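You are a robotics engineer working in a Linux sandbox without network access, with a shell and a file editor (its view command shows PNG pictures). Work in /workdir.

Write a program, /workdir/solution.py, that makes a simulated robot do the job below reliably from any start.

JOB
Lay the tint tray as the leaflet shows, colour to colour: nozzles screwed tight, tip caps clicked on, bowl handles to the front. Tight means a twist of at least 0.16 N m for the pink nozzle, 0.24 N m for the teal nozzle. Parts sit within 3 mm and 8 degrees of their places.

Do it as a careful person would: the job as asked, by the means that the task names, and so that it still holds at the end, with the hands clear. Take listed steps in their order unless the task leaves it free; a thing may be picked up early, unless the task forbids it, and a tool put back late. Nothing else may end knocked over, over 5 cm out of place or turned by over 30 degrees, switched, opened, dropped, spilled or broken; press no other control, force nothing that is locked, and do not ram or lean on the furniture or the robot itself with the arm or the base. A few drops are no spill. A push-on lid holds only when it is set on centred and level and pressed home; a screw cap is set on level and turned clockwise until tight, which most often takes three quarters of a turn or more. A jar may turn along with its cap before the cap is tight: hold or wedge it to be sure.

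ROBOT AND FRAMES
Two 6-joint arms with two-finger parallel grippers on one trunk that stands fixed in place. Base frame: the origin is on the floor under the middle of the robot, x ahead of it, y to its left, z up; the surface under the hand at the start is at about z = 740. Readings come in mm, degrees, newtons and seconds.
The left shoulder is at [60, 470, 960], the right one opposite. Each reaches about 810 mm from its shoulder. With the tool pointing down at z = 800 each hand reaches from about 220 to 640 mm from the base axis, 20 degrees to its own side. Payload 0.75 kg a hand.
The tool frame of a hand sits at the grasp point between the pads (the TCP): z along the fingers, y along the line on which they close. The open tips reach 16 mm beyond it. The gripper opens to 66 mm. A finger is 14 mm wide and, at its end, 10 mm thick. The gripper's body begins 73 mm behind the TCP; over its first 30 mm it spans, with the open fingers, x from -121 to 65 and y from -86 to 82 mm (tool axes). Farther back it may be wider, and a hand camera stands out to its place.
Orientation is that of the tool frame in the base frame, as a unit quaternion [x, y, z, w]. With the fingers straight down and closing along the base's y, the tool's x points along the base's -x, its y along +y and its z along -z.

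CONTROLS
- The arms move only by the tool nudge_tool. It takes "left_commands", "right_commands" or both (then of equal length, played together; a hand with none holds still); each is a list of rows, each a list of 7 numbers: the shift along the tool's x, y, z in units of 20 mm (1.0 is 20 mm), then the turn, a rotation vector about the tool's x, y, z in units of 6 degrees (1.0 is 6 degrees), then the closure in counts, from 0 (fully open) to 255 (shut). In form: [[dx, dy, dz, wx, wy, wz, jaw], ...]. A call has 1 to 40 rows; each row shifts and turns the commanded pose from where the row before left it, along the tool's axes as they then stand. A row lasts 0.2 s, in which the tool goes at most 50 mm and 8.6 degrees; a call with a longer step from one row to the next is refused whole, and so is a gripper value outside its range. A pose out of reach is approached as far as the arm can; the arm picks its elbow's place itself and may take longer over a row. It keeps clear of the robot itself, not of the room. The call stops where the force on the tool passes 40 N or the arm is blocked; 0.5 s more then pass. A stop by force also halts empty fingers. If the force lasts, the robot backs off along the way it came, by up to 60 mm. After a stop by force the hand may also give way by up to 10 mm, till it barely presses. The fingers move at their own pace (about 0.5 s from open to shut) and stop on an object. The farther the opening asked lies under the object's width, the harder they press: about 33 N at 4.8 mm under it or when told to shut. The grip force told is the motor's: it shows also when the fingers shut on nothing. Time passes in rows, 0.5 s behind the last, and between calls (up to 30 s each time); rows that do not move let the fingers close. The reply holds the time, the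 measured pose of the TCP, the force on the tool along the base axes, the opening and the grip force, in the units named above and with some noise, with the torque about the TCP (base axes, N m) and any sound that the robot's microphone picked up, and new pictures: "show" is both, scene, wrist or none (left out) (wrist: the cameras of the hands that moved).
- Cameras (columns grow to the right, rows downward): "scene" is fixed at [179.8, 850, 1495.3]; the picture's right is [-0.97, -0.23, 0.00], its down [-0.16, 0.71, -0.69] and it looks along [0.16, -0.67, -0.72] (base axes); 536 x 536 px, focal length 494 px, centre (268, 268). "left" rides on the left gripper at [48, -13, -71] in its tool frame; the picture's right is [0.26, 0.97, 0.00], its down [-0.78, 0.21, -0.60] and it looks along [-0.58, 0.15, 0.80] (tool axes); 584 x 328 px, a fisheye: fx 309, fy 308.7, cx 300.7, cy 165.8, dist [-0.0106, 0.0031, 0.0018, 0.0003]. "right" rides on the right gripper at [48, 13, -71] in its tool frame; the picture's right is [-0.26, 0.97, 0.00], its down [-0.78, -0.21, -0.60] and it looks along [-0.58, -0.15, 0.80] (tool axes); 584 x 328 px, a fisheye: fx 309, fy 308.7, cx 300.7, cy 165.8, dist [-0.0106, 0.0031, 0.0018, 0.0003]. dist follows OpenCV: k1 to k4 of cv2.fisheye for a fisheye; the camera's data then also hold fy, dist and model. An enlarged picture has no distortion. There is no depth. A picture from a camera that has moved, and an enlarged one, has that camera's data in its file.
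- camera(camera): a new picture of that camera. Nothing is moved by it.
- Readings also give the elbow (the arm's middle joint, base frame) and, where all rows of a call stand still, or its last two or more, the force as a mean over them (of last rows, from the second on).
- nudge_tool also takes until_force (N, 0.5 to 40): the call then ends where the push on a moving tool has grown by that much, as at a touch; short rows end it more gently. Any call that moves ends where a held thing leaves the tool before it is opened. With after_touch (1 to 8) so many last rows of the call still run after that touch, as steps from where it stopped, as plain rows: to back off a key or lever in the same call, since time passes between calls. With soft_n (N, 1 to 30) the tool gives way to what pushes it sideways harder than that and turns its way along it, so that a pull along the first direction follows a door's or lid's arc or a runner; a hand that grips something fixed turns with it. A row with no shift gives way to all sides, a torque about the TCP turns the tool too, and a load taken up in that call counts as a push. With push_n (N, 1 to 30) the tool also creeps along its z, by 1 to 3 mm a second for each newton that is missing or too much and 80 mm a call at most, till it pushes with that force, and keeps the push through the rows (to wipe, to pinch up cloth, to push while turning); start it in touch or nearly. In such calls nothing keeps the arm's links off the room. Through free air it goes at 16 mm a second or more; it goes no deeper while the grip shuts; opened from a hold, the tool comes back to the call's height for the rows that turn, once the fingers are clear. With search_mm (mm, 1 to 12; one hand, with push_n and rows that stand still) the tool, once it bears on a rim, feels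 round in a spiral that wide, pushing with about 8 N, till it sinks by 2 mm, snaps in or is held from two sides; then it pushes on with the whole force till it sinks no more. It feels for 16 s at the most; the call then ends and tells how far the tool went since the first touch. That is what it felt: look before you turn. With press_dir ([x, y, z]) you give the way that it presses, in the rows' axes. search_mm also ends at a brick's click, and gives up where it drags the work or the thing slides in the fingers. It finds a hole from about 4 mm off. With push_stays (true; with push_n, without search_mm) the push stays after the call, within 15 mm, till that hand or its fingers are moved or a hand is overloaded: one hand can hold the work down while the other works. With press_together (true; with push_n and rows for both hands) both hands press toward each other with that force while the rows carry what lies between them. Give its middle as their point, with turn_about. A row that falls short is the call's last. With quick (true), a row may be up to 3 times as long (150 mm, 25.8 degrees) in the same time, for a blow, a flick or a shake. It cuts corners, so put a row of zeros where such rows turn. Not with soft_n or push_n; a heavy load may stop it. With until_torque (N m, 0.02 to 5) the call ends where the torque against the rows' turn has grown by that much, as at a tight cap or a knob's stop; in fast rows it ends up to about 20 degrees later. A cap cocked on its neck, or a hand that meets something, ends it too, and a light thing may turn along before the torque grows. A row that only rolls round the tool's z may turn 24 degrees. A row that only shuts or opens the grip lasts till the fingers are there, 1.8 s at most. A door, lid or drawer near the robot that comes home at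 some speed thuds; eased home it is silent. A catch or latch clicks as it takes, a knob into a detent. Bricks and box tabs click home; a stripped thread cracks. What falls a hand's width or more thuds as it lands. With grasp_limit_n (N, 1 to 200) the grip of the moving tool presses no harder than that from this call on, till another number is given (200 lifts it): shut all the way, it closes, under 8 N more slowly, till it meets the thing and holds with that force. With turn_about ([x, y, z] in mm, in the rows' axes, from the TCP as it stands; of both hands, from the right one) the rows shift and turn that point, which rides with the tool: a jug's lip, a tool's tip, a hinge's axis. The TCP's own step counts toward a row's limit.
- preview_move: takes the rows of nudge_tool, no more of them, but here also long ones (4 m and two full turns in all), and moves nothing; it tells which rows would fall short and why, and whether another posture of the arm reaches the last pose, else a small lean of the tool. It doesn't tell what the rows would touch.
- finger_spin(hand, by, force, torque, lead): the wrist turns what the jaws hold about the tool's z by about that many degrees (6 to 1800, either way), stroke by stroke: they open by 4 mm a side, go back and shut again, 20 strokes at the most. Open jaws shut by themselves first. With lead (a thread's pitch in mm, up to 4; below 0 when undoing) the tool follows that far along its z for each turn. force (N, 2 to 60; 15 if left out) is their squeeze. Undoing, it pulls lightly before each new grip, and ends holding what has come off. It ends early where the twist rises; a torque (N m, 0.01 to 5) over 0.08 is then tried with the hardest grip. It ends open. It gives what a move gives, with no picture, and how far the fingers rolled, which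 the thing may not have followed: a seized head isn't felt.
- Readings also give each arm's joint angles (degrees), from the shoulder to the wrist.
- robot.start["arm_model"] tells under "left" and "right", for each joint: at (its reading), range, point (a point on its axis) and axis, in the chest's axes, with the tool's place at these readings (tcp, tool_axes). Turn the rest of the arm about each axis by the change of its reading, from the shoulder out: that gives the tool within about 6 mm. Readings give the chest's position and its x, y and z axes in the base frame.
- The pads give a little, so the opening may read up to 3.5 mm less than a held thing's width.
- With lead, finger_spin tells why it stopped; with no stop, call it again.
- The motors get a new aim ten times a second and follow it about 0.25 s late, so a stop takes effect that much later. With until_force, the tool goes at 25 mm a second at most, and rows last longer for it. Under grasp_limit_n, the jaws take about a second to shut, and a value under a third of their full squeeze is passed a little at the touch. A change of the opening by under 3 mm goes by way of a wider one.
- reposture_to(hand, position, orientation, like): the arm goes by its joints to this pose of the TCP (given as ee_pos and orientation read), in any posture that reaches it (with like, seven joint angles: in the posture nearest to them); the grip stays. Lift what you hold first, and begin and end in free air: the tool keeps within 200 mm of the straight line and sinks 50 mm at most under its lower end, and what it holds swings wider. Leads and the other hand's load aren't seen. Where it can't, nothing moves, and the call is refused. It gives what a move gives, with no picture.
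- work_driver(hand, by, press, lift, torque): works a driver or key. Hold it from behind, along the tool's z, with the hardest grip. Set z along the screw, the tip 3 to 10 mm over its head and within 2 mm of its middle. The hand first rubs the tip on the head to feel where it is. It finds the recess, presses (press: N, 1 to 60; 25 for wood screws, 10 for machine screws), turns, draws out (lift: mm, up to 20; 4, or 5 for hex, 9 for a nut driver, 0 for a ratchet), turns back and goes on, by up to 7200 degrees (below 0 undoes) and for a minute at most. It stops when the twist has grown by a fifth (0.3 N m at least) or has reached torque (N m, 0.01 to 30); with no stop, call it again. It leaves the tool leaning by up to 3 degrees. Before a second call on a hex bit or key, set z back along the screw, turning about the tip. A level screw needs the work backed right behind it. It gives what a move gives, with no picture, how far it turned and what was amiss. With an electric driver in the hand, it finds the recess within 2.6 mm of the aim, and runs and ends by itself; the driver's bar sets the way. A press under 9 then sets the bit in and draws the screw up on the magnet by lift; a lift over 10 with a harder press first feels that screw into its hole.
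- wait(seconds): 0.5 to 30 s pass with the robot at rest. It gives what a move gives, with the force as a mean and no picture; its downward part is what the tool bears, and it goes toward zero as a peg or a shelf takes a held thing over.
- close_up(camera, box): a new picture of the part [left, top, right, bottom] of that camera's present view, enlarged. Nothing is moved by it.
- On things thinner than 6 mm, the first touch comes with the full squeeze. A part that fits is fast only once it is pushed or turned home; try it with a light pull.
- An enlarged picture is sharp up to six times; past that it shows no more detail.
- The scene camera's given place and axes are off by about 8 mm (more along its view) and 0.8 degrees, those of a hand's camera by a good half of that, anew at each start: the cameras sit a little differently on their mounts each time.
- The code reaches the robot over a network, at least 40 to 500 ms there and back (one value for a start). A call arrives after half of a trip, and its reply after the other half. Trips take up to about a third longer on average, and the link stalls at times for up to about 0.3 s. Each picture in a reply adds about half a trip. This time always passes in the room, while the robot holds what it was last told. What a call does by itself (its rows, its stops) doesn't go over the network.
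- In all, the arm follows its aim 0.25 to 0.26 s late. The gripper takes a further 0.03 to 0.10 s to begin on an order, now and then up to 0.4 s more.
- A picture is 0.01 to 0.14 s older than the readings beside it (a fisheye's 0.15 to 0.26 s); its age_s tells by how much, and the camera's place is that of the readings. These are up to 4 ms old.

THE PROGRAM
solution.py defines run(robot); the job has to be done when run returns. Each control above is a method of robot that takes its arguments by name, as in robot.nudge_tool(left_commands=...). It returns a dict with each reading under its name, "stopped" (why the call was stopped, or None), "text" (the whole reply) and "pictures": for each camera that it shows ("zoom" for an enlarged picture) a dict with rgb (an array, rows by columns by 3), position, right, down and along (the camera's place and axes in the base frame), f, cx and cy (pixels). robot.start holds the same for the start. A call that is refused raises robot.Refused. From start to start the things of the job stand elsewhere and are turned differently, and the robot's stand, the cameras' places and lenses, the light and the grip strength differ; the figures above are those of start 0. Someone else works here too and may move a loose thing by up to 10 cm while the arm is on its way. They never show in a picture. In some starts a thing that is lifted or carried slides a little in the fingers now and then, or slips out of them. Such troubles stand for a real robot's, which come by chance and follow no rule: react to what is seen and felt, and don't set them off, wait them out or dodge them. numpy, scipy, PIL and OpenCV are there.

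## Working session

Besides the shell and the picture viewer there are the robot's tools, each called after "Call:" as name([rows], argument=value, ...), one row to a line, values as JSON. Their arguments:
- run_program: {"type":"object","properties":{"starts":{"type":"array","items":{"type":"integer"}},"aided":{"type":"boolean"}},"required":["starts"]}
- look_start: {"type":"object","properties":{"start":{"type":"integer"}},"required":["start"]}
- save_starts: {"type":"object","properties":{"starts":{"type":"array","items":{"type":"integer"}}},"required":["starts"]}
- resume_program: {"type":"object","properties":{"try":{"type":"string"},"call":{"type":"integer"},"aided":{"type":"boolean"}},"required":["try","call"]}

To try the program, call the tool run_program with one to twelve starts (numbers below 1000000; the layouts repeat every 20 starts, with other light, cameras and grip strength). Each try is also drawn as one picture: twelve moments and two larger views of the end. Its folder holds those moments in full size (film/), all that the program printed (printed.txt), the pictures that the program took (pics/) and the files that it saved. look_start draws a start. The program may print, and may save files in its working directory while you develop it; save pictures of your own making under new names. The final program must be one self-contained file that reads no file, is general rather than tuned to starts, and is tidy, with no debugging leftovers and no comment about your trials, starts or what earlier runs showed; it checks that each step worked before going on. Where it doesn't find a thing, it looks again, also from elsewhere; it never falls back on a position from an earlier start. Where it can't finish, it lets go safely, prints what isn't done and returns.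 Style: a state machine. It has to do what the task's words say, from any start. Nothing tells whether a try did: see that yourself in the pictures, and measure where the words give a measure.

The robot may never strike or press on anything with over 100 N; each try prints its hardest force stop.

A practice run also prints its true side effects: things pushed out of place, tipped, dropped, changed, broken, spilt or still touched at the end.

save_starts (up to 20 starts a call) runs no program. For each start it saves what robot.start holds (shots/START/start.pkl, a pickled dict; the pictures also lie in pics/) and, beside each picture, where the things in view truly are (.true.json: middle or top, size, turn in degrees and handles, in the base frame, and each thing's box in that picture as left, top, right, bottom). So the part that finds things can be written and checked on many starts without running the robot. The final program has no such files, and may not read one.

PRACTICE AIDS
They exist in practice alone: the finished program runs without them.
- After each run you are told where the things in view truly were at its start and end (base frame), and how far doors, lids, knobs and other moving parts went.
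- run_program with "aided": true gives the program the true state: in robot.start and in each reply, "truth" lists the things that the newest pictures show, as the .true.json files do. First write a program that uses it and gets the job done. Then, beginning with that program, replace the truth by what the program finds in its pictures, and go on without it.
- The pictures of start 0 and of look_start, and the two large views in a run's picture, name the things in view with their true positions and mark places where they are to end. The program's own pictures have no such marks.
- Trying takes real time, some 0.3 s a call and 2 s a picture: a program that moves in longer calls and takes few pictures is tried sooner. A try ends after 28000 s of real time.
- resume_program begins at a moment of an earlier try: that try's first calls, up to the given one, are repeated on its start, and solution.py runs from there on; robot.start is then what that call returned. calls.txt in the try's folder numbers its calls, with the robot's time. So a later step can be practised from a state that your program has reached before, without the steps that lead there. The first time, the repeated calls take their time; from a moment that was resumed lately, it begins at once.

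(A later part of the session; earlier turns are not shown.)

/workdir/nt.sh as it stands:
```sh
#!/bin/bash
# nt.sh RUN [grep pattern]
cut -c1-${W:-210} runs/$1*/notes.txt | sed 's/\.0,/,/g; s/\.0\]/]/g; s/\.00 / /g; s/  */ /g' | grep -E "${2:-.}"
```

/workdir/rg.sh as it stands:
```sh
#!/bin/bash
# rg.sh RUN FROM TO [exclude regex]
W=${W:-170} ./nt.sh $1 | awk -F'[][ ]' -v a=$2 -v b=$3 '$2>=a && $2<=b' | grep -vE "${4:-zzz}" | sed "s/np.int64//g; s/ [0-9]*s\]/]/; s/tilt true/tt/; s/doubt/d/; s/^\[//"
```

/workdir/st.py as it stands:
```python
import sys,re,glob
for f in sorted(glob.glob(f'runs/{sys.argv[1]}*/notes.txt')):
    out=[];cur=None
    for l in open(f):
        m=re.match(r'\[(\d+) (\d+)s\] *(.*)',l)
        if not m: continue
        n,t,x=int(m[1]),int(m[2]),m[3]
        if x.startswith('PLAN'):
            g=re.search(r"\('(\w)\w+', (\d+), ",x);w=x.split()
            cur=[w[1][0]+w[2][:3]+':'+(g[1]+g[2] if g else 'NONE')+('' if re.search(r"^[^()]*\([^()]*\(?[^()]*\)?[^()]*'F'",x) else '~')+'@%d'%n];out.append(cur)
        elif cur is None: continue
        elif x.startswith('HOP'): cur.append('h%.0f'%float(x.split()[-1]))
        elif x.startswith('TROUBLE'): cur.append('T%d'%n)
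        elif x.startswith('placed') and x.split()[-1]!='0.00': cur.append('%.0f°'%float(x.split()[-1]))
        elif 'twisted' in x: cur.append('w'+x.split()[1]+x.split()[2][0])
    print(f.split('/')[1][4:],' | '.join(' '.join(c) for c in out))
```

Call:
run_program(starts=[40,49,43,47,53,52], aided=true)

```text
start 40: the program ran to its end; ended at 2579 s after 1456 calls; force stops 8, the hardest at 40 N; side effects: none; picture: runs/035_start40/film.png
truly, at the start (base frame, mm): tint tray middle [331.0, 198.0, 766.0], turned -86.0 degrees; pink colour bowl middle [473.0, 460.0, 766.0], turned -20.0 degrees; pink banded bottle middle [527.0, -76.0, 797.0], turned 173.0 degrees; pink tint tube middle [223.0, -72.0, 750.0], turned -3.0 degrees; pink colour brush middle [483.0, 210.0, 753.0], turned 180.0 degrees; teal colour bowl middle [285.0, 491.0, 766.0], turned 21.0 degrees; teal banded bottle middle [557.0, 1.0, 797.0], turned 98.0 degrees; teal tint tube middle [313.0, -88.0, 750.0], turned 3.0 degrees; teal colour brush middle [536.0, 179.0, 753.0], turned 180.0 degrees; pink nozzle middle [458.0, -11.0, 765.0], turned -88.0 degrees; pink tip cap middle [405.0, -39.0, 749.0], turned -85.0 degrees; teal nozzle middle [456.0, -110.0, 765.0], turned -66.0 degrees; teal tip cap middle [390.0, -134.0, 749.0], turned -130.0 degrees; brush rest middle [509.0, 194.0, 745.0], turned -91.0 degrees; tint tray leaflet middle [687.0, 319.0, 873.0], turned -89.0 degrees
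truly, at the end (base frame, mm): tint tray middle [331.0, 198.0, 766.0], turned -86.0 degrees; pink colour bowl middle [273.0, 273.0, 773.0], turned -173.0 degrees; pink banded bottle middle [390.0, 238.0, 804.0], turned -72.0 degrees; pink tint tube middle [223.0, -72.0, 750.0], turned -3.0 degrees; pink colour brush middle [383.0, 341.0, 842.0], turned 4.0 degrees; teal colour bowl middle [284.0, 113.0, 773.0], turned -173.0 degrees; teal banded bottle middle [395.0, 166.0, 804.0], turned -169.0 degrees; teal tint tube middle [403.0, 111.0, 807.0], turned -176.0 degrees; teal colour brush middle [399.0, 60.0, 842.0], turned 1.0 degrees; pink nozzle middle [390.0, 238.0, 872.0], turned -6.0 degrees; pink tip cap middle [390.0, 238.0, 895.0], turned -68.0 degrees; teal nozzle middle [395.0, 166.0, 872.0], turned 52.0 degrees; teal tip cap middle [395.0, 166.0, 895.0], turned 140.0 degrees; pink mailer right front ear middle [255.0, 862.0, 741.0], turned to -0.0 degrees (shut 90.0, open 0.0); pink mailer right inner wall middle [335.0, 784.0, 741.0], turned to -0.0 degrees (shut 90.0, open 0.0); pink mailer right wall top middle [335.0, 817.0, 741.0], turned to -0.0 degrees (shut 90.0, open 0.0)
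truly, parts that move: pink mailer right front ear turns from 90 (shut) to 0 (open) degrees: -0 at the start, -0 to -0 on the way, -0 at the end; pink mailer right inner wall turns from 90 (shut) to 0 (open) degrees: -0 at the start, -0 to -0 on the way, -0 at the end; pink mailer right wall top turns from 90 (shut) to 0 (open) degrees: -0 at the start, -0 to -0 on the way, -0 at the end
Trouble: the left arm was stopped: stopped in row 4 (left hand): the force on the tool passed its limit at 40 N (the readings are from after the stop); the commanded pose is now the measured one
Trouble: the teal nozzle is not where it was
Trouble: the teal tube sits askew in the fingers
Trouble: the teal tube sits askew in the fingers
Trouble: there is no way to carry the pink tube
Trouble: there is no way to carry the pink tube
Trouble: the teal bowl is not where it was
Not done: pink tube

start 49: the program ran to its end; ended at 1530 s after 935 calls; force stops 0; side effects: none; picture: runs/035_start49/film.png
truly, at the start (base frame, mm): tint tray middle [334.0, 194.0, 766.0], turned -90.0 degrees; pink colour bowl middle [472.0, 478.0, 766.0], turned -7.0 degrees; pink banded bottle middle [490.0, 22.0, 797.0], turned -3.0 degrees; pink tint tube middle [232.0, -50.0, 750.0], turned 7.0 degrees; pink colour brush middle [480.0, 246.0, 753.0], turned -180.0 degrees; teal colour bowl middle [293.0, 534.0, 766.0], turned 174.0 degrees; teal banded bottle middle [376.0, -142.0, 797.0], turned -93.0 degrees; teal tint tube middle [301.0, -55.0, 750.0], turned 1.0 degrees; teal colour brush middle [534.0, 215.0, 753.0], turned -180.0 degrees; pink nozzle middle [415.0, -7.0, 765.0], turned -90.0 degrees; pink tip cap middle [371.0, -43.0, 749.0], turned -87.0 degrees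; teal nozzle middle [482.0, -95.0, 765.0], turned -123.0 degrees; teal tip cap middle [351.0, -79.0, 749.0], turned -59.0 degrees; brush rest middle [507.0, 230.0, 745.0], turned -90.0 degrees; tint tray leaflet middle [701.0, 409.0, 873.0], turned -81.0 degrees
truly, at the end (base frame, mm): tint tray middle [334.0, 194.0, 766.0], turned -90.0 degrees; pink colour bowl middle [281.0, 273.0, 773.0], turned -178.0 degrees; pink banded bottle middle [397.0, 230.0, 804.0], turned 109.0 degrees; pink tint tube middle [232.0, -50.0, 750.0], turned 7.0 degrees; pink colour brush middle [395.0, 332.0, 842.0], turned 0.0 degrees; teal colour bowl middle [284.0, 113.0, 773.0], turned -180.0 degrees; teal banded bottle middle [397.0, 158.0, 804.0], turned -48.0 degrees; teal tint tube middle [401.0, 102.0, 807.0], turned -180.0 degrees; teal colour brush middle [397.0, 53.0, 842.0], turned 179.0 degrees; pink nozzle middle [397.0, 230.0, 872.0], turned -56.0 degrees; pink tip cap middle [397.0, 230.0, 895.0], turned -66.0 degrees; teal nozzle middle [397.0, 158.0, 872.0], turned 176.0 degrees; teal tip cap middle [397.0, 158.0, 895.0], turned -48.0 degrees; pink mailer right front ear middle [255.0, 862.0, 741.0], turned to -0.0 degrees (shut 90.0, open 0.0); pink mailer right inner wall middle [335.0, 784.0, 741.0], turned to -0.0 degrees (shut 90.0, open 0.0); pink mailer right wall top middle [335.0, 817.0, 741.0], turned to -0.0 degrees (shut 90.0, open 0.0)
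truly, parts that move: pink mailer right front ear turns from 90 (shut) to 0 (open) degrees: -0 at the start, -0 to -0 on the way, -0 at the end; pink mailer right inner wall turns from 90 (shut) to 0 (open) degrees: -0 at the start, -0 to -0 on the way, -0 at the end; pink mailer right wall top turns from 90 (shut) to 0 (open) degrees: -0 at the start, -0 to -0 on the way, -0 at the end
Trouble: there is no way to carry the pink tube
Trouble: there is no way to carry the pink tube
Trouble: the pink bowl is not where it was
Not done: pink tube

start 43: the program ran to its end; ended at 2056 s after 1109 calls; force stops 0; side effects: none; picture: runs/035_start43/film.png
truly, at the start (base frame, mm): tint tray middle [378.0, 47.0, 766.0], turned -88.0 degrees; pink colour bowl middle [576.0, 238.0, 766.0], turned 3.0 degrees; pink banded bottle middle [581.0, -242.0, 797.0], turned -70.0 degrees; pink tint tube middle [283.0, -224.0, 750.0], turned -10.0 degrees; pink colour brush middle [546.0, 63.0, 753.0], turned -177.0 degrees; teal colour bowl middle [383.0, 354.0, 766.0], turned -99.0 degrees; teal banded bottle middle [582.0, -103.0, 797.0], turned -85.0 degrees; teal tint tube middle [363.0, -214.0, 750.0], turned -4.0 degrees; teal colour brush middle [601.0, 35.0, 753.0], turned -177.0 degrees; pink nozzle middle [553.0, -168.0, 765.0], turned -67.0 degrees; pink tip cap middle [433.0, -150.0, 749.0], turned 141.0 degrees; teal nozzle middle [487.0, -195.0, 765.0], turned -63.0 degrees; teal tip cap middle [422.0, -272.0, 749.0], turned -75.0 degrees; brush rest middle [574.0, 49.0, 745.0], turned -88.0 degrees
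truly, at the end (base frame, mm): tint tray middle [377.0, 47.0, 766.0], turned -88.0 degrees; pink colour bowl middle [324.0, 126.0, 773.0], turned 177.0 degrees; pink banded bottle middle [438.0, 86.0, 804.0], turned -101.0 degrees; pink tint tube middle [440.0, 142.0, 807.0], turned 6.0 degrees; pink colour brush middle [434.0, 188.0, 842.0], turned 2.0 degrees; teal colour bowl middle [329.0, -35.0, 773.0], turned -179.0 degrees; teal banded bottle middle [441.0, 14.0, 804.0], turned 145.0 degrees; teal tint tube middle [447.0, -43.0, 807.0], turned -175.0 degrees; teal colour brush middle [444.0, -91.0, 842.0], turned -177.0 degrees; pink nozzle middle [438.0, 86.0, 872.0], turned -139.0 degrees; pink tip cap middle [438.0, 86.0, 895.0], turned -155.0 degrees; teal nozzle middle [441.0, 14.0, 872.0], turned -84.0 degrees; teal tip cap middle [441.0, 14.0, 895.0], turned 65.0 degrees; pink mailer right front ear middle [304.0, 713.0, 741.0], turned to -0.0 degrees (shut 90.0, open 0.0); pink mailer front wall middle [303.0, 820.0, 741.0], turned to 0.0 degrees (shut 90.0, open 0.0); pink mailer right outer wall middle [385.0, 701.0, 741.0], turned to -0.0 degrees (shut 90.0, open 0.0)
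truly, parts that move: pink mailer right front ear turns from 90 (shut) to 0 (open) degrees: -0 at the start, -0 to -0 on the way, -0 at the end; pink mailer front wall turns from 90 (shut) to 0 (open) degrees: 0 at the start, 0 to 0 on the way, 0 at the end; pink mailer right inner wall turns from 90 (shut) to 0 (open) degrees: -0 at the start, -0 to -0 on the way, -0 at the end; pink mailer right wall top turns from 90 (shut) to 0 (open) degrees: -0 at the start, -0 to -0 on the way, -0 at the end; pink mailer right outer wall turns from 90 (shut) to 0 (open) degrees: -0 at the start, -0 to -0 on the way, -0 at the end
Trouble: the teal bowl is not where it was
The tray is laid.

start 47: the program ran to its end; ended at 711 s after 187 calls; force stops 0; side effects: none; picture: runs/035_start47/film.png
truly, at the start (base frame, mm): tint tray middle [472.0, 57.0, 766.0], turned -87.0 degrees; pink colour bowl middle [640.0, 413.0, 766.0], turned 13.0 degrees; pink banded bottle middle [666.0, -72.0, 797.0], turned -38.0 degrees; pink tint tube middle [399.0, -211.0, 750.0], turned 9.0 degrees; pink colour brush middle [639.0, 143.0, 753.0], turned -175.0 degrees; teal colour bowl middle [464.0, 338.0, 766.0], turned 23.0 degrees; teal banded bottle middle [655.0, -227.0, 797.0], turned 70.0 degrees; teal tint tube middle [471.0, -201.0, 750.0], turned 0.0 degrees; teal colour brush middle [695.0, 117.0, 753.0], turned -175.0 degrees; pink nozzle middle [630.0, -143.0, 765.0], turned -122.0 degrees; pink tip cap middle [517.0, -164.0, 749.0], turned -4.0 degrees; teal nozzle middle [557.0, -170.0, 765.0], turned -87.0 degrees; teal tip cap middle [574.0, -217.0, 749.0], turned 122.0 degrees; brush rest middle [667.0, 130.0, 745.0], turned -86.0 degrees
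truly, at the end (base frame, mm): tint tray middle [472.0, 57.0, 766.0], turned -87.0 degrees; pink colour bowl middle [640.0, 413.0, 766.0], turned 13.0 degrees; pink banded bottle middle [533.0, 96.0, 804.0], turned -16.0 degrees; pink tint tube middle [399.0, -211.0, 750.0], turned 9.0 degrees; pink colour brush middle [639.0, 143.0, 753.0], turned -175.0 degrees; teal colour bowl middle [464.0, 338.0, 766.0], turned 23.0 degrees; teal banded bottle middle [473.0, 43.0, 769.0], turned 26.0 degrees; teal tint tube middle [471.0, -201.0, 750.0], turned 0.0 degrees; teal colour brush middle [695.0, 117.0, 753.0], turned -175.0 degrees; pink nozzle middle [630.0, -143.0, 765.0], turned -122.0 degrees; pink tip cap middle [517.0, -164.0, 749.0], turned -4.0 degrees; teal nozzle middle [557.0, -170.0, 765.0], turned -87.0 degrees; teal tip cap middle [574.0, -217.0, 749.0], turned 122.0 degrees
truly, parts that move: pink mailer right inner wall turns from 90 (shut) to 0 (open) degrees: -0 at the start, -0 to -0 on the way, -0 at the end; pink mailer right wall top turns from 90 (shut) to 0 (open) degrees: -0 at the start, -0 to -0 on the way, -0 at the end
Trouble: the pink nozzle is not where it was
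Trouble: the right arm finds no free way
Trouble: the right arm finds no free way
Trouble: the right arm finds no free way
Trouble: the right arm finds no free way
Trouble: the right arm finds no free way
Trouble: the right arm finds no free way
Trouble: the right arm finds no free way
Trouble: the right arm finds no free way
Trouble: the right arm finds no free way
Trouble: the right arm finds no free way
Trouble: the right arm finds no free way
Trouble: the right arm finds no free way
Trouble: the right arm finds no free way
Trouble: the right arm finds no free way
Trouble: the right arm finds no free way
Trouble: the right arm finds no free way
Trouble: the right arm finds no free way
Trouble: the right arm finds no free way
Trouble: the right arm finds no free way
Trouble: the right arm finds no free way
Trouble: the right arm finds no free way
Trouble: the right arm finds no free way
Trouble: the right arm finds no free way
Not done: teal bottle, pink nozzle, teal nozzle, pink tip cap, teal tip cap, pink tube, teal tube, pink brush, teal brush, pink bowl, teal bowl

start 53: the program ran to its end; ended at 2396 s after 1274 calls; force stops 0; side effects: none; picture: runs/035_start53/film.png
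truly, at the start (base frame, mm): tint tray middle [410.0, 57.0, 766.0], turned -89.0 degrees; pink colour bowl middle [575.0, 314.0, 766.0], turned -22.0 degrees; pink banded bottle middle [618.0, -56.0, 797.0], turned -108.0 degrees; pink tint tube middle [346.0, -188.0, 750.0], turned -14.0 degrees; pink colour brush middle [571.0, 118.0, 753.0], turned 177.0 degrees; teal colour bowl middle [410.0, 351.0, 766.0], turned -2.0 degrees; teal banded bottle middle [664.0, -256.0, 797.0], turned 7.0 degrees; teal tint tube middle [430.0, -201.0, 750.0], turned -1.0 degrees; teal colour brush middle [623.0, 85.0, 753.0], turned 177.0 degrees; pink nozzle middle [567.0, -139.0, 765.0], turned -84.0 degrees; pink tip cap middle [490.0, -138.0, 749.0], turned -77.0 degrees; teal nozzle middle [584.0, -252.0, 765.0], turned -64.0 degrees; teal tip cap middle [534.0, -198.0, 749.0], turned -122.0 degrees; brush rest middle [597.0, 101.0, 745.0], turned -94.0 degrees
truly, at the end (base frame, mm): tint tray middle [410.0, 58.0, 766.0], turned -89.0 degrees; pink colour bowl middle [357.0, 136.0, 773.0], turned -177.0 degrees; pink banded bottle middle [472.0, 95.0, 804.0], turned 113.0 degrees; pink tint tube middle [475.0, 151.0, 807.0], turned 2.0 degrees; pink colour brush middle [471.0, 198.0, 842.0], turned 1.0 degrees; teal colour bowl middle [361.0, -25.0, 773.0], turned -177.0 degrees; teal banded bottle middle [473.0, 22.0, 804.0], turned 3.0 degrees; teal tint tube middle [478.0, -33.0, 807.0], turned -178.0 degrees; teal colour brush middle [475.0, -81.0, 842.0], turned 180.0 degrees; pink nozzle middle [472.0, 95.0, 872.0], turned -135.0 degrees; pink tip cap middle [472.0, 95.0, 895.0], turned -23.0 degrees; teal nozzle middle [473.0, 22.0, 872.0], turned -79.0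 degrees; teal tip cap middle [473.0, 22.0, 895.0], turned -16.0 degrees; pink mailer right front ear middle [355.0, 712.0, 741.0], turned to -0.0 degrees (shut 90.0, open 0.0)
truly, parts that move: pink mailer right inner wall turns from 90 (shut) to 0 (open) degrees: -0 at the start, -0 to -0 on the way, -0 at the end; pink mailer right front ear turns from 90 (shut) to 0 (open) degrees: -0 at the start, -0 to -0 on the way, -0 at the end; pink mailer front wall turns from 90 (shut) to 0 (open) degrees: 0 at the start, 0 to 0 on the way, 0 at the end; pink mailer right back ear turns from 90 (shut) to 0 (open) degrees: 0 at the start, 0 to 0 on the way, 0 at the end; pink mailer right wall top turns from 90 (shut) to 0 (open) degrees: -0 at the start, -0 to -0 on the way, -0 at the end
Trouble: the teal tube is not seen where it was put
The tray is laid.

start 52: the program ran to its end; ended at 845 s after 278 calls; force stops 0; side effects: none; picture: runs/035_start52/film.png
truly, at the start (base frame, mm): tint tray middle [399.0, 110.0, 766.0], turned -90.0 degrees; pink colour bowl middle [588.0, 415.0, 766.0], turned -49.0 degrees; pink banded bottle middle [641.0, -111.0, 797.0], turned 23.0 degrees; pink tint tube middle [343.0, -190.0, 750.0], turned -4.0 degrees; pink colour brush middle [586.0, 91.0, 753.0], turned 172.0 degrees; teal colour bowl middle [410.0, 405.0, 766.0], turned -176.0 degrees; teal banded bottle middle [670.0, -206.0, 797.0], turned 45.0 degrees; teal tint tube middle [423.0, -152.0, 750.0], turned -5.0 degrees; teal colour brush middle [635.0, 54.0, 753.0], turned 172.0 degrees; pink nozzle middle [566.0, -59.0, 765.0], turned -103.0 degrees; pink tip cap middle [474.0, -129.0, 749.0], turned -85.0 degrees; teal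 nozzle middle [543.0, -220.0, 765.0], turned -109.0 degrees; teal tip cap middle [521.0, -124.0, 749.0], turned -65.0 degrees; brush rest middle [611.0, 73.0, 745.0], turned -98.0 degrees; conditioner bottle middle [520.0, -609.0, 997.0], turned -79.0 degrees
truly, at the end (base frame, mm): tint tray middle [399.0, 110.0, 766.0], turned -90.0 degrees; pink colour bowl middle [588.0, 415.0, 766.0], turned -49.0 degrees; pink banded bottle middle [565.0, 182.0, 761.0], turned -11.0 degrees; pink tint tube middle [343.0, -190.0, 750.0], turned -4.0 degrees; pink colour brush middle [377.0, 34.0, 761.0], turned 163.0 degrees; teal colour bowl middle [410.0, 405.0, 766.0], turned -176.0 degrees; teal banded bottle middle [670.0, -206.0, 797.0], turned 45.0 degrees; teal tint tube middle [423.0, -152.0, 750.0], turned -5.0 degrees; teal colour brush middle [366.0, 177.0, 761.0], turned -138.0 degrees; pink nozzle middle [566.0, -59.0, 765.0], turned -103.0 degrees; pink tip cap middle [474.0, -129.0, 749.0], turned -85.0 degrees; teal nozzle middle [543.0, -220.0, 765.0], turned -109.0 degrees; teal tip cap middle [521.0, -124.0, 749.0], turned -65.0 degrees; pink mailer right front ear middle [355.0, 762.0, 741.0], turned to -0.0 degrees (shut 90.0, open 0.0)
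truly, parts that move: pink mailer right inner wall turns from 90 (shut) to 0 (open) degrees: -0 at the start, -0 to -0 on the way, -0 at the end; pink mailer right front ear turns from 90 (shut) to 0 (open) degrees: -0 at the start, -0 to -0 on the way, -0 at the end; pink mailer right wall top turns from 90 (shut) to 0 (open) degrees: -0 at the start, -0 to -0 on the way, -0 at the end
Trouble: the pink brush is not seen where it was put
Trouble: the teal brush is not where it was
Trouble: the right arm finds no free way
Trouble: the right arm finds no free way
Trouble: the right arm finds no free way
Trouble: the right arm finds no free way
Trouble: the right arm finds no free way
Trouble: the right arm finds no free way
Trouble: the right arm finds no free way
Trouble: the right arm finds no free way
Trouble: the right arm finds no free way
Trouble: the right arm finds no free way
Trouble: the right arm finds no free way
Trouble: the right arm finds no free way
Trouble: the right arm finds no free way
Trouble: the right arm finds no free way
Trouble: the right arm finds no free way
Trouble: the right arm finds no free way
Trouble: the right arm finds no free way
Trouble: the right arm finds no free way
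Trouble: the right arm finds no free way
Trouble: the right arm finds no free way
Trouble: the right arm finds no free way
Trouble: the right arm finds no free way
Not done: pink bottle, teal bottle, pink nozzle, teal nozzle, pink tip cap, teal tip cap, pink tube, teal tube, pink brush, teal brush, pink bowl, teal bowl
```

```bash
cd /workdir; python st.py 035; for s in 47 52; do echo == $s; ./nt.sh 035_start$s 'STATE|TROUBLE|PLAN|text|HOP' | head -50 | cut -c1-200; done
```

```text
start40 tbot:l2@61 T89 | tbot:l27@97 h1 | pbot:l3@155 h1 | pnoz:l0@209 h5 w0F w0T w0T | tnoz:l4@332 T336 | tnoz:l32~@344 h0 61° | tnoz:l33~@410 | tbru:l59~@515 h-2 45° | tbru:l13~@555 h1 17° | tnoz:l3@598 h13 h13 h13 h13 h13 h5 w0F w0T w0T | ptip:l2@814 h-0 | ttip:l3@858 h0 | ttub:l37~@910 T936 | ttub:l68~@946 T951 | ttub:l68~@965 h2 -67° | ttub:l62~@988 h-1 17° | ttub:l30@1032 h-1 0° | ptub:NONE~@1077 T1077 | ptub:NONE~@1084 T1084 | tbru:l13@1090 h1 -3° | pbru:l2~@1155 h1 86° | pbru:l14@1219 h0 0° | pbow:l6@1277 h-2 -1° | tbow:l2@1337 T1342 | tbow:l2@1348 h0 -3° | tbow:l6@1405 h1 -0°
start43 pbru:l5~@63 h2 54° | pbot:r3@112 h-1 | tbot:r2@178 h-1 | tnoz:r0@233 h7 w0F w0T w0T | pnoz:r4@387 h6 w0F w0T w0T | ttip:r3@515 h1 | ptip:r4@569 h9 h-1 | ptub:r21~@639 h-1 46° | ptub:l15@686 h-0 4° | ttub:r26~@749 h4 h-1 -55° | ttub:r17@816 h-1 4° | tbru:l43@861 h3 1° | pbru:l13@924 h0 0° | pbow:l5@985 T988 | pbow:l5@995 h2 -1° | tbow:l1@1049 h4 -1°
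start47 pbot:r3@63 h0 | tbot:r2@112 T131 T134 T137 T138 T140 T141 T142 T144 T145 T146 T147 T148 T149 T150 T151 T152 T153 T154 T155 T156 T157 T158 T159 T160
start49 pbot:l1@61 h2 | tbot:l3@109 h1 | pnoz:l0@161 h5 w0T w0T | tnoz:r5@267 h13 h5 w0F w0T w0T | ptip:l2@406 h0 | ttip:l2@445 h-0 | ttub:l42~@485 h-4 -68° | ttub:l0~@529 h-1 -30° | ttub:l30@576 h-1 0° | ptub:NONE~@621 T621 | ptub:NONE~@628 T628 | tbru:l13@634 h2 -2° | pbru:l2~@691 h42 h-3 -90° | pbru:l14@761 T764 | pbru:l14@770 h1 0° | pbow:l5@830 h2 -0° | tbow:l2@879 h2 -0°
start52 pbru:l10~@63 h1 T119 | tbru:l41~@125 h2 -11° | pbot:r3@180 T209 T211 T212 T213 T214 T216 T217 T220 T221 T222 T224 T226 T227 T228 T229 T230 T231 T232 T233 T234 T235 T236 T237
start53 pbot:r3@63 h1 | tbot:r3@115 h0 | pnoz:r4@171 h6 w0T w0T | tnoz:r4@294 h6 w0F w0T w0T | ttip:r3@457 h0 | ptip:r4@512 h1 | ttub:r20~@564 h1 T607 | ttub:r7@613 h16 h17 h-1 -2° | ptub:r26~@697 h-2 55° | ptub:l1@740 h-0 1° | pbru:l56~@800 h2 -66° | pbru:l20@850 h2 -0° | tbru:l43~@917 h2 12° | tbru:r15@981 h1 -1° | pbow:l5@1059 h11 h8 h11 h10 h10 h5 -0° | tbow:l2@1216 h-0 -0°
== 47
[0 0s] STATE get_ready None
[63 172s] STATE choose None
[63 172s] STATE plan pink brush
[63 172s] STATE choose pink brush
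[63 172s] STATE plan teal brush
[63 172s] STATE choose teal brush
[63 172s] STATE plan pink bottle
[63 172s] PLAN pink bottle [('right', 3, np.int64(270), 3, 'F')]
[63 172s] STATE pick pink bottle
[83 237s] STATE place pink bottle
[102 265s] HOP 0 0 height 0.48
[112 276s] STATE choose pink bottle
[112 276s] STATE plan teal bottle
[112 276s] PLAN teal bottle [('right', 2, np.int64(210), 2, 'F')]
[112 276s] STATE pick teal bottle
[129 302s] STATE place teal bottle
[131 308s] TROUBLE the pink nozzle is not where it was
[131 308s] STATE recover teal bottle
[134 313s] TROUBLE the right arm finds no free way
[134 313s] STATE recover teal bottle
[137 332s] TROUBLE the right arm finds no free way
[137 332s] STATE recover teal bottle
[138 347s] TROUBLE the right arm finds no free way
[138 347s] STATE recover teal bottle
[140 364s] TROUBLE the right arm finds no free way
[140 364s] STATE recover teal bottle
[141 380s] TROUBLE the right arm finds no free way
[141 380s] STATE recover teal bottle
[142 398s] TROUBLE the right arm finds no free way
[142 398s] STATE recover teal bottle
[144 416s] TROUBLE the right arm finds no free way
[144 416s] STATE recover teal bottle
[145 429s] TROUBLE the right arm finds no free way
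[145 429s] STATE recover teal bottle
[146 447s] TROUBLE the right arm finds no free way
[146 447s] STATE recover teal bottle
[147 465s] TROUBLE the right arm finds no free way
[147 465s] STATE recover teal bottle
[148 479s] TROUBLE the right arm finds no free way
[148 479s] STATE recover teal bottle
[149 494s] TROUBLE the right arm finds no free way
[149 494s] STATE recover teal bottle
[150 509s] TROUBLE the right arm finds no free way
[150 509s] STATE recover teal bottle
[151 527s] TROUBLE the right arm finds no free way
[151 527s] STATE recover teal bottle
[152 544s] TROUBLE the right arm finds no free way
[152 544s] STATE recover teal bottle
[153 557s] TROUBLE the right arm finds no free way
[153 557s] STATE recover teal bottle
== 52
[0 0s] STATE get_ready None
[63 162s] STATE choose None
[63 162s] STATE plan pink brush
[63 162s] PLAN pink brush [('left', 10, np.int64(195), 7.3, array([38., -4., 22.]))]
[63 162s] STATE pick pink brush
[90 223s] STATE place pink brush
[111 251s] HOP 0 0 height 0.74
[119 257s] TROUBLE the pink brush is not seen where it was put
[119 257s] STATE recover pink brush
[125 275s] STATE choose pink brush
[125 275s] STATE plan pink brush
[125 275s] STATE choose pink brush
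[125 275s] STATE plan teal brush
[125 275s] PLAN teal brush [('left', 41, np.int64(320), 12.7, array([-10., -23., 22.]))]
[125 275s] STATE pick teal brush
[155 327s] STATE place teal brush
[172 363s] HOP 0 0 height 1.94
[180 370s] STATE choose teal brush
[180 370s] STATE plan teal brush
[180 370s] STATE choose teal brush
[180 370s] STATE plan pink bottle
[180 370s] PLAN pink bottle [('right', 3, np.int64(270), 2.8, 'F')]
[180 370s] STATE pick pink bottle
[207 437s] STATE place pink bottle
[209 443s] TROUBLE the teal brush is not where it was
[209 443s] STATE recover pink bottle
[211 446s] TROUBLE the right arm finds no free way
[211 446s] STATE recover pink bottle
[212 465s] TROUBLE the right arm finds no free way
[212 465s] STATE recover pink bottle
[213 481s] TROUBLE the right arm finds no free way
[213 481s] STATE recover pink bottle
[214 501s] TROUBLE the right arm finds no free way
[214 501s] STATE recover pink bottle
[216 518s] TROUBLE the right arm finds no free way
[216 518s] STATE recover pink bottle
[217 537s] TROUBLE the right arm finds no free way
[217 537s] STATE recover pink bottle
[220 553s] TROUBLE the right arm finds no free way
[220 553s] STATE recover pink bottle
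[221 570s] TROUBLE the right arm finds no free way
[221 570s] STATE recover pink bottle
[222 585s] TROUBLE the right arm finds no free way
[222 585s] STATE recover pink bottle
[224 604s] TROUBLE the right arm finds no free way
[224 604s] STATE recover pink bottle
[226 624s] TROUBLE the right arm finds no free way
[226 624s] STATE recover pink bottle
[227 642s] TROUBLE the right arm finds no free way
[227 642s] STATE recover pink bottle
```

```bash
cd /workdir; ./rg.sh 035_start47 112 137 'cand|  find'; echo; ./rg.sh 035_start52 105 126 'cand'; ./rg.sh 035_start52 170 211 'cand'; cat ov.py
```

```text
112] fit pink bottle OK n [115] sup 0.91 moved [-0.22 -0.51 0.16] 0.1deg d 0.6 err [ 0.71 -8.34 1.35] tt 0 mine 0.0
112] placed pink bottle True 0.00
112] STATE choose pink bottle
112] STATE plan teal bottle
112] PLAN teal bottle [('right', 2, (210), 2, 'F')]
112] STATE pick teal bottle
114] fit teal bottle OK n [42] sup 0.98 moved [-2.9 -0.13 -0.01] 0.1deg d 1.3 err [-3.19 -9.98 0.12] tt 0 mine 0.1
114] fit pink nozzle OK n [38] sup 0.97 moved [-2.79 0.57 -0.03] 0.2deg d 1.0 err [-2.62 -8.61 -0.06] tt 0 mine 0.1
114] fit teal nozzle weak n [0] sup 0 moved [0. 0. 0.] 0.0deg d 4.4 err [-0.66 -5.8 -0.38] tt 0 mine 0.0
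114] fit pink tip cap weak n [0] sup 0 moved [ 0. -0. 0.] 0.0deg d 4.4 err [-0.67 -6.19 -0.46] tt 0 mine 0.0
114] fit teal tip cap weak n [0] sup 0 moved [0. 0. 0.] 0.0deg d 4.4 err [ 0.38 -7.21 -0.53] tt 0 mine 0.0
114] fit pink tube weak n [0] sup 0 moved [-0. 0. 0.] 0.0deg d 7.8 err [-1.38 -4.9 -0.73] tt 94 mine 94.9
114] fit teal tube weak n [0] sup 0 moved [0. 0. 0.] 0.0deg d 7.8 err [-1.12 -5.33 -0.58] tt 94 mine 94.8
116] fit teal bottle OK n [140] sup 1 moved [-0.45 0.43 -0.3 ] 0.4deg d 0.4 err [-3.64 -9.55 -0.19] tt 0 mine 0.3
120] fit teal bottle OK n [103] sup 0.84 moved [ 0.64 -0.29 -0.03] 0.2deg d 0.7 err [-3. -9.84 -0.22] tt 0 mine 0.1
123] miss [ 0.21 -0.4 -0.6 ] 19
124] gap 41.20
129] fit teal bottle OK n [93] sup 0.77 moved [-0.16 -1.59 0.3 ] 0.4deg d 0.6 err [-3.06 -9.51 -0.44] tt 0 mine 0.2
129] STATE place teal bottle
131] fit teal bottle OK n [52] sup 0.76 moved [0.04 0.04 0.01] 0.1deg d 0.7 err [ 1.66 -6.15 0.88] tt 0 mine 0.3
131] fit tray OK n [195] sup 0.92 moved [0.12 0.91 0.8 ] 0.3deg d 0.5 err [ 2.69 -6.53 1.71] tt 0 mine 0.3
131] fit pink nozzle DENIED n [6] sup 0.21 moved [ 0.12 -1.88 0.09] 0.0deg d 1.5 err [-2.62 -8.61 -0.06] tt 0 mine 0.1
131] TROUBLE the pink nozzle is not where it was
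131] STATE recover teal bottle
134] TROUBLE the right arm finds no free way
134] STATE recover teal bottle
137] TROUBLE the right arm finds no free way
137] STATE recover teal bottle

109] miss [-0.01 -0.21 0.59] 10
110] pushed [-2.7 1.9 6.7] [378.1 34.3 770.38]
111] HOP 0 0 height 0.74
118] fit tray OK n [219] sup 0.91 moved [-0.22 1.16 0.58] 0.2deg d 0.3 err [ 2.09 -2.94 -0.76] tt 0 mine 0.6
119] fit pink brush DENIED n [25] sup 0.14 moved [ 2.58 -3.51 0.01] 3.1deg d 3.6 err [-7.2 1.21 -0.43] tt 90 mine 89.6
119] TROUBLE the pink brush is not seen where it was put
119] STATE recover pink brush
125] fit tray OK n [103 253 184] sup 0.94 moved [ 0.23 -1.21 0.5 ] 0.3deg d 1.4 err [ 2.32 -4.15 -0.26] tt 0 mine 0.3
125] fit pink bottle weak n [0 0 0] sup 0 moved [0. 0. 0.] 0.0deg d 4.4 err [-1.12 -8.32 0.07] tt 0 mine 0.0
125] fit teal bottle weak n [0 0 0] sup 0 moved [0. 0. 0.] 0.0deg d 4.4 err [-1.67 -8.24 0.13] tt 0 mine 0.2
125] fit pink nozzle weak n [0 0 0] sup 0 moved [-0. 0. 0.] 0.0deg d 4.4 err [-2.25 -7.89 0.19] tt 0 mine 0.1
125] fit teal nozzle OK n [ 0 32 0] sup 1 moved [-2.99 -1.34 -0.16] 0.0deg d 3.2 err [-4.62 -8.11 -0.09] tt 0 mine 0.0
125] fit pink tip cap OK n [ 0 16 16] sup 1 moved [ 0.02 -0.49 0.05] 0.0deg d 2.1 err [-3.4 -6.57 -0.66] tt 0 mine 0.0
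125] fit teal tip cap weak n [0 3 0] sup 1 moved [-0.11 0.03 -0.02] 0.0deg d 3.7 err [-3.03 -6.98 -0.48] tt 0 mine 0.0
125] fit pink tube OK n [ 9 0 10] sup 1 moved [-4.22 -0.48 0.04] 1.9deg d 2.9 err [-4.43 -2.87 0.18] tt 94 mine 95.3
125] fit teal tube OK n [11 10 41] sup 0.97 moved [0.7 0.22 0.41] 0.6deg d 2.1 err [-3.64 -5.55 -0.25] tt 94 mine 94.5
125] fit pink brush OK n [56 29 35] sup 1 moved [ 5.4 -5.37 0.8 ] 0.6deg d 2.1 err [-1.8 -4.16 0.37] tt 90 mine 90.1
125] fit teal brush weak n [3 0 0] sup 1 moved [ 0.33 -1.26 -0.06] 1.3deg d 8.4 err [ 0.46 -6.45 0.12] tt 90 mine 90.9
125] fit pink bowl weak n [0 0 0] sup 0 moved [0. 0. 0.] 0.0deg d 4.6 err [ 6.28 -8.74 -0.85] tt 0 mine 0.3
125] fit teal bowl weak n [0 0 0] sup 0 moved [0. 0. 0.] 0.0deg d 4.6 err [ 7.5 -3.71 -0.82] tt 0 mine 0.2
125] STATE choose pink brush
125] STATE plan pink brush
125] STATE choose pink brush
125] STATE plan teal brush
125] PLAN teal brush [('left', 41, (320), 12.7, array([-10., -23., 22.]))]
125] STATE pick teal brush
170] miss [ 0.24 -0.28 1.01] 3
171] pushed [-2.8 5.3 9.4] [359.88 179.06 771.65]
172] HOP 0 0 height 1.94
179] fit tray OK n [161] sup 0.94 moved [-0.2 -0.34 -0.01] 0.1deg d 0.6 err [ 1.45 -5. -0.61] tt 0 mine 0.4
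180] fit teal brush OK n [112] sup 0.97 moved [ 1.01 -0.16 -0.21] 0.8deg d 2.2 err [ 2.78 -2.42 -0.29] tt 90 mine 90.4
180] placed teal brush False -11.00
180] STATE choose teal brush
180] STATE plan teal brush
180] STATE choose teal brush
180] STATE plan pink bottle
180] PLAN pink bottle [('right', 3, (270), 2.8, 'F')]
180] STATE pick pink bottle
184] fit pink bottle OK n [45] sup 1 moved [3.05 8.29 0.23] 0.1deg d 1.3 err [ 1.93 -0.03 0.3 ] tt 0 mine 0.1
184] fit teal bottle OK n [26] sup 0.90 moved [ 1.13 7.87 -0.68] 0.2deg d 2.0 err [-0.55 -0.37 -0.55] tt 0 mine 0.2
184] fit pink nozzle weak n [0] sup 0 moved [0. 0. 0.] 0.0deg d 4.4 err [-1.75 -6.29 0.14] tt 0 mine 0.1
184] fit teal nozzle weak n [0] sup 0 moved [0. 0. 0.] 0.0deg d 4.4 err [-4.62 -8.11 -0.09] tt 0 mine 0.0
184] fit pink tip cap weak n [0] sup 0 moved [ 0. -0. 0.] 0.0deg d 4.4 err [-3.4 -6.57 -0.66] tt 0 mine 0.0
184] fit teal tip cap weak n [0] sup 0 moved [0. 0. 0.] 0.0deg d 4.4 err [-3.03 -6.98 -0.48] tt 0 mine 0.0
184] fit teal tube weak n [0] sup 0 moved [0. 0. 0.] 0.0deg d 7.8 err [-3.64 -5.55 -0.25] tt 94 mine 94.5
186] fit pink bottle OK n [114] sup 0.88 moved [-2.08 -0.59 0.59] 0.6deg d 0.6 err [-0.14 -0.62 0.89] tt 0 mine 0.6
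191] fit pink bottle OK n [88] sup 0.98 moved [ 0.94 0.5 -0.45] 0.2deg d 0.9 err [ 0.79 -0.12 0.44] tt 0 mine 0.8
201] miss [-0.44 0.5 -0.5 ] 18
202] gap 43.00
207] fit pink bottle OK n [66] sup 0.92 moved [ 2.77 2.77 -1.5 ] 13.2deg d 1.7 err [ 2.9 -0.59 -1.52] tt 1 mine 1.4
207] STATE place pink bottle
209] fit pink bottle OK n [31] sup 0.97 moved [-0.18 0.04 0.01] 0.0deg d 0.8 err [-0.98 -0.86 -0.98] tt 2 mine 0.8
209] fit tray OK n [85] sup 1 moved [-5.29 5.37 0.86] 0.8deg d 1.0 err [-3.84 0.37 0.25] tt 0 mine 0.5
209] fit pink nozzle weak n [0] sup 0 moved [0. 0. 0.] 0.0deg d 4.4 err [-1.75 -6.29 0.14] tt 0 mine 0.1
209] fit pink brush weak n [0] sup 0 moved [-0. 0. 0.] 0.0deg d 11.0 err [-1.27 -4.51 0.41] tt 90 mine 90.1
209] fit teal brush DENIED n [2] sup 0.12 moved [-0.94 -0.29 -0. ] 3.7deg d 7.6 err [ 2.78 -2.42 -0.29] tt 90 mine 90.4
209] TROUBLE the teal brush is not where it was
209] STATE recover pink bottle
211] TROUBLE the right arm finds no free way
211] STATE recover pink bottle
"""ov.py OUT SIZE COLS RUN calls... RUN calls...: views with the fitted outlines (negative call: plain)"""
import sys,numpy as np,cv2,lib0 as S
from lg import *
room=S.Room();by={t.name:t for t in [room.tray,room.rest]+room.parts};ims=[];want=[]
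for a in sys.argv[4:]:
    if 'start' in a: L=load(a);continue
    n=int(a);want.append(n)
    e=next(e for e in L if e['tag']=='view' and e['n']==abs(n));v=fullview(e,S);im=v.rgb.copy()
    for k,d in e['state']['things'].items(): vars(by[k]).update(d)
    if n>0:
        for f in L:
            if f['tag']=='fit' and n in f['views']:
                t=by[f['name']];overlay(S,v,f['pose'],t.pieces,im,S.Sight.blockers(type("X",(),dict(room=room)),v,t))
    ims.append(im)
mont(ims,'pics/'+sys.argv[1]+'.png',int(sys.argv[3]),int(sys.argv[2]),want)
```

```bash
cd /workdir; export OMP_NUM_THREADS=1 OPENBLAS_NUM_THREADS=1; python ov.py t 400 3 035_start47 131 035_start52 119 209 035_start49 764 035_start43 988 035_start40 1342; ./rg.sh 035_start49 761 770 'cand|weak'; ./rg.sh 035_start43 985 995 'cand|weak';  ./rg.sh 035_start40 1337 1348 'cand|weak'
```

```text
761] placed pink brush False -90.00
761] STATE choose pink brush
761] STATE plan pink brush
761] PLAN pink brush [('left', 14, (180), 1.5, 'F')]
761] STATE pick pink brush
764] fit tray OK n [154] sup 0.88 moved [ 0.69 -0.44 0.53] 0.2deg d 0.8 err [ 1.75 -0.96 0.32] tt 0 mine 0.1
764] fit pink bowl DENIED n [1] sup 0.05 moved [0.26 0.16 0.02] 0.2deg d 3.7 err [ -9.61 -12.02 -0.46] tt 0 mine 0.0
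764] TROUBLE the pink bowl is not where it was
764] STATE recover pink brush
770] fit tray OK n [ 4 39 0] sup 0.98 moved [-0.33 -0.18 -0.21] 0.1deg d 2.8 err [ 1.42 -1.13 0.12] tt 0 mine 0.1
770] fit pink brush OK n [ 0 51 0] sup 0.98 moved [ 1.56 -1.46 -0.02] 4.1deg d 3.1 err [ 2.61 -1.14 0.47] tt 1 mine 1.3
770] fit pink bowl OK n [100 65 60] sup 0.93 moved [11.25 9.01 0.06] 12.8deg d 1.5 err [ 1.64 -3.02 -0.4 ] tt 0 mine 0.2
770] fit teal bowl OK n [77 13 78] sup 0.87 moved [-0.08 -0.03 0.01] 0.5deg d 1.5 err [ 3.92 -0. -0.75] tt 0 mine 0.2
770] STATE choose pink brush
770] STATE plan pink brush
770] PLAN pink brush [('left', 14, (0), 1.5, 'F')]
770] STATE pick pink brush
985] fit pink brush OK n [86] sup 0.98 moved [ 1.47 -0.5 0.97] 0.8deg d 1.3 err [1.17 1.91 0.41] tt 1 mine 1.2
985] placed pink brush True 0.04
985] STATE choose pink brush
985] STATE plan pink bowl
985] PLAN pink bowl [('left', 5, (90), 2.2, 'F')]
985] STATE pick pink bowl
988] fit pink bowl OK n [70] sup 1 moved [-2.26 4.67 -2.28] 4.5deg d 0.9 err [-1.64 8.91 -4.11] tt 0 mine 0.4
988] fit teal bowl DENIED n [5] sup 0.29 moved [-0.42 2.29 0.14] 1.9deg d 2.2 err [ 0.92 3.95 -1.67] tt 0 mine 0.5
988] TROUBLE the teal bowl is not where it was
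988] STATE recover pink bowl
995] fit tray OK n [55 50 48] sup 0.97 moved [ 0.65 3.78 -0.91] 0.3deg d 1.5 err [ 0.81 5.37 -1.07] tt 0 mine 0.6
995] fit pink bottle OK n [ 0 0 12] sup 1 moved [-0.95 1.63 -0.49] 0.8deg d 3.4 err [ 0.23 6.02 -2.19] tt 0 mine 1.0
995] fit pink tube OK n [ 0 44 6] sup 1 moved [-0.03 0.49 -0.77] 0.6deg d 2.5 err [ 1.05 4.39 -3.1 ] tt 0 mine 1.0
995] fit pink brush OK n [13 43 29] sup 1 moved [-0. 0.21 -0.39] 0.6deg d 2.0 err [ 1.38 6.14 -1. ] tt 1 mine 1.3
995] fit pink bowl OK n [ 0 20 0] sup 0.77 moved [ 2.66 -1.42 -0.29] 0.8deg d 2.6 err [ 1.02 7.48 -4.39] tt 0 mine 0.3
995] fit teal bowl OK n [25 14 60] sup 0.77 moved [-0.8 2.21 -0.29] 1.9deg d 1.6 err [ 0.11 6.17 -1.97] tt 0 mine 0.4
995] STATE choose pink bowl
995] STATE plan pink bowl
995] PLAN pink bowl [('left', 5, (90), 2.2, 'F')]
995] STATE pick pink bowl
1337] fit pink bowl OK n [58] sup 1 moved [-0.38 -0.41 0.02] 1.4deg d 0.5 err [-7.83 2.97 -0.16] tt 0 mine 0.3
1337] placed pink bowl True -1.37
1337] STATE choose pink bowl
1337] STATE plan teal bowl
1337] PLAN teal bowl [('left', 2, (75), 3.6, 'F')]
1337] STATE pick teal bowl
1340] fit teal bowl OK n [59] sup 0.78 moved [-13.1 -1.21 -0.15] 0.7deg d 1.1 err [-10.41 4.44 -1.07] tt 0 mine 0.2
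1342] fit teal bowl OK n [117] sup 0.66 moved [-0.48 -0.45 -0.74] 0.6deg d 0.4 err [-10.89 3.99 -1.82] tt 0 mine 0.2
1342] TROUBLE the teal bowl is not where it was
1342] STATE recover teal bowl
1348] fit tray OK n [38 19 34] sup 0.96 moved [-0.97 1.59 -0.8 ] 0.1deg d 1.7 err [-9.57 3.56 -0.9 ] tt 0 mine 0.5
1348] fit pink bottle OK n [ 0 0 17] sup 1 moved [-0.36 1.3 -0.92] 0.7deg d 3.7 err [-10.18 4.91 -2.3 ] tt 0 mine 0.6
1348] fit pink nozzle OK n [ 0 0 25] sup 0.89 moved [ 1.47 0.67 -0.19] 0.1deg d 3.4 err [-11.44 6.86 -2.43] tt 0 mine 0.5
1348] fit teal nozzle OK n [ 0 0 11] sup 0.73 moved [-0.36 0.02 -0.47] 0.1deg d 3.7 err [-9.86 6.52 -1.69] tt 0 mine 0.7
1348] fit pink tip cap OK n [ 0 0 13] sup 1 moved [ 0.43 0.2 -0.28] 0.0deg d 3.5 err [-11.04 7.27 -3.72] tt 0 mine 0.5
1348] fit teal tip cap OK n [ 0 0 13] sup 1 moved [-0.33 0. -0.64] 0.1deg d 3.6 err [-9.08 5.38 -3.2 ] tt 0 mine 0.7
1348] fit pink brush OK n [27 0 46] sup 0.99 moved [ 0.63 -2.21 -0.23] 1.7deg d 2.4 err [-8.58 2.72 -1.54] tt 1 mine 1.5
1348] fit teal brush OK n [ 0 0 32] sup 0.91 moved [-1.41 -0.37 -0.72] 3.8deg d 3.8 err [-9.81 4.06 -0.47] tt 2 mine 1.4
1348] fit pink bowl OK n [69 8 12] sup 0.97 moved [-0.01 -1.03 -0.59] 4.6deg d 1.9 err [-8.79 3.53 -1.51] tt 0 mine 0.7
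1348] fit teal bowl OK n [18 64 19] sup 0.74 moved [-0.09 -0.05 -0.04] 0.6deg d 1.7 err [-10.98 3.93 -1.86] tt 0 mine 0.2
1348] STATE choose teal bowl
1348] STATE plan teal bowl
1348] PLAN teal bowl [('left', 2, (285), 3.3, 'F')]
1348] STATE pick teal bowl
```

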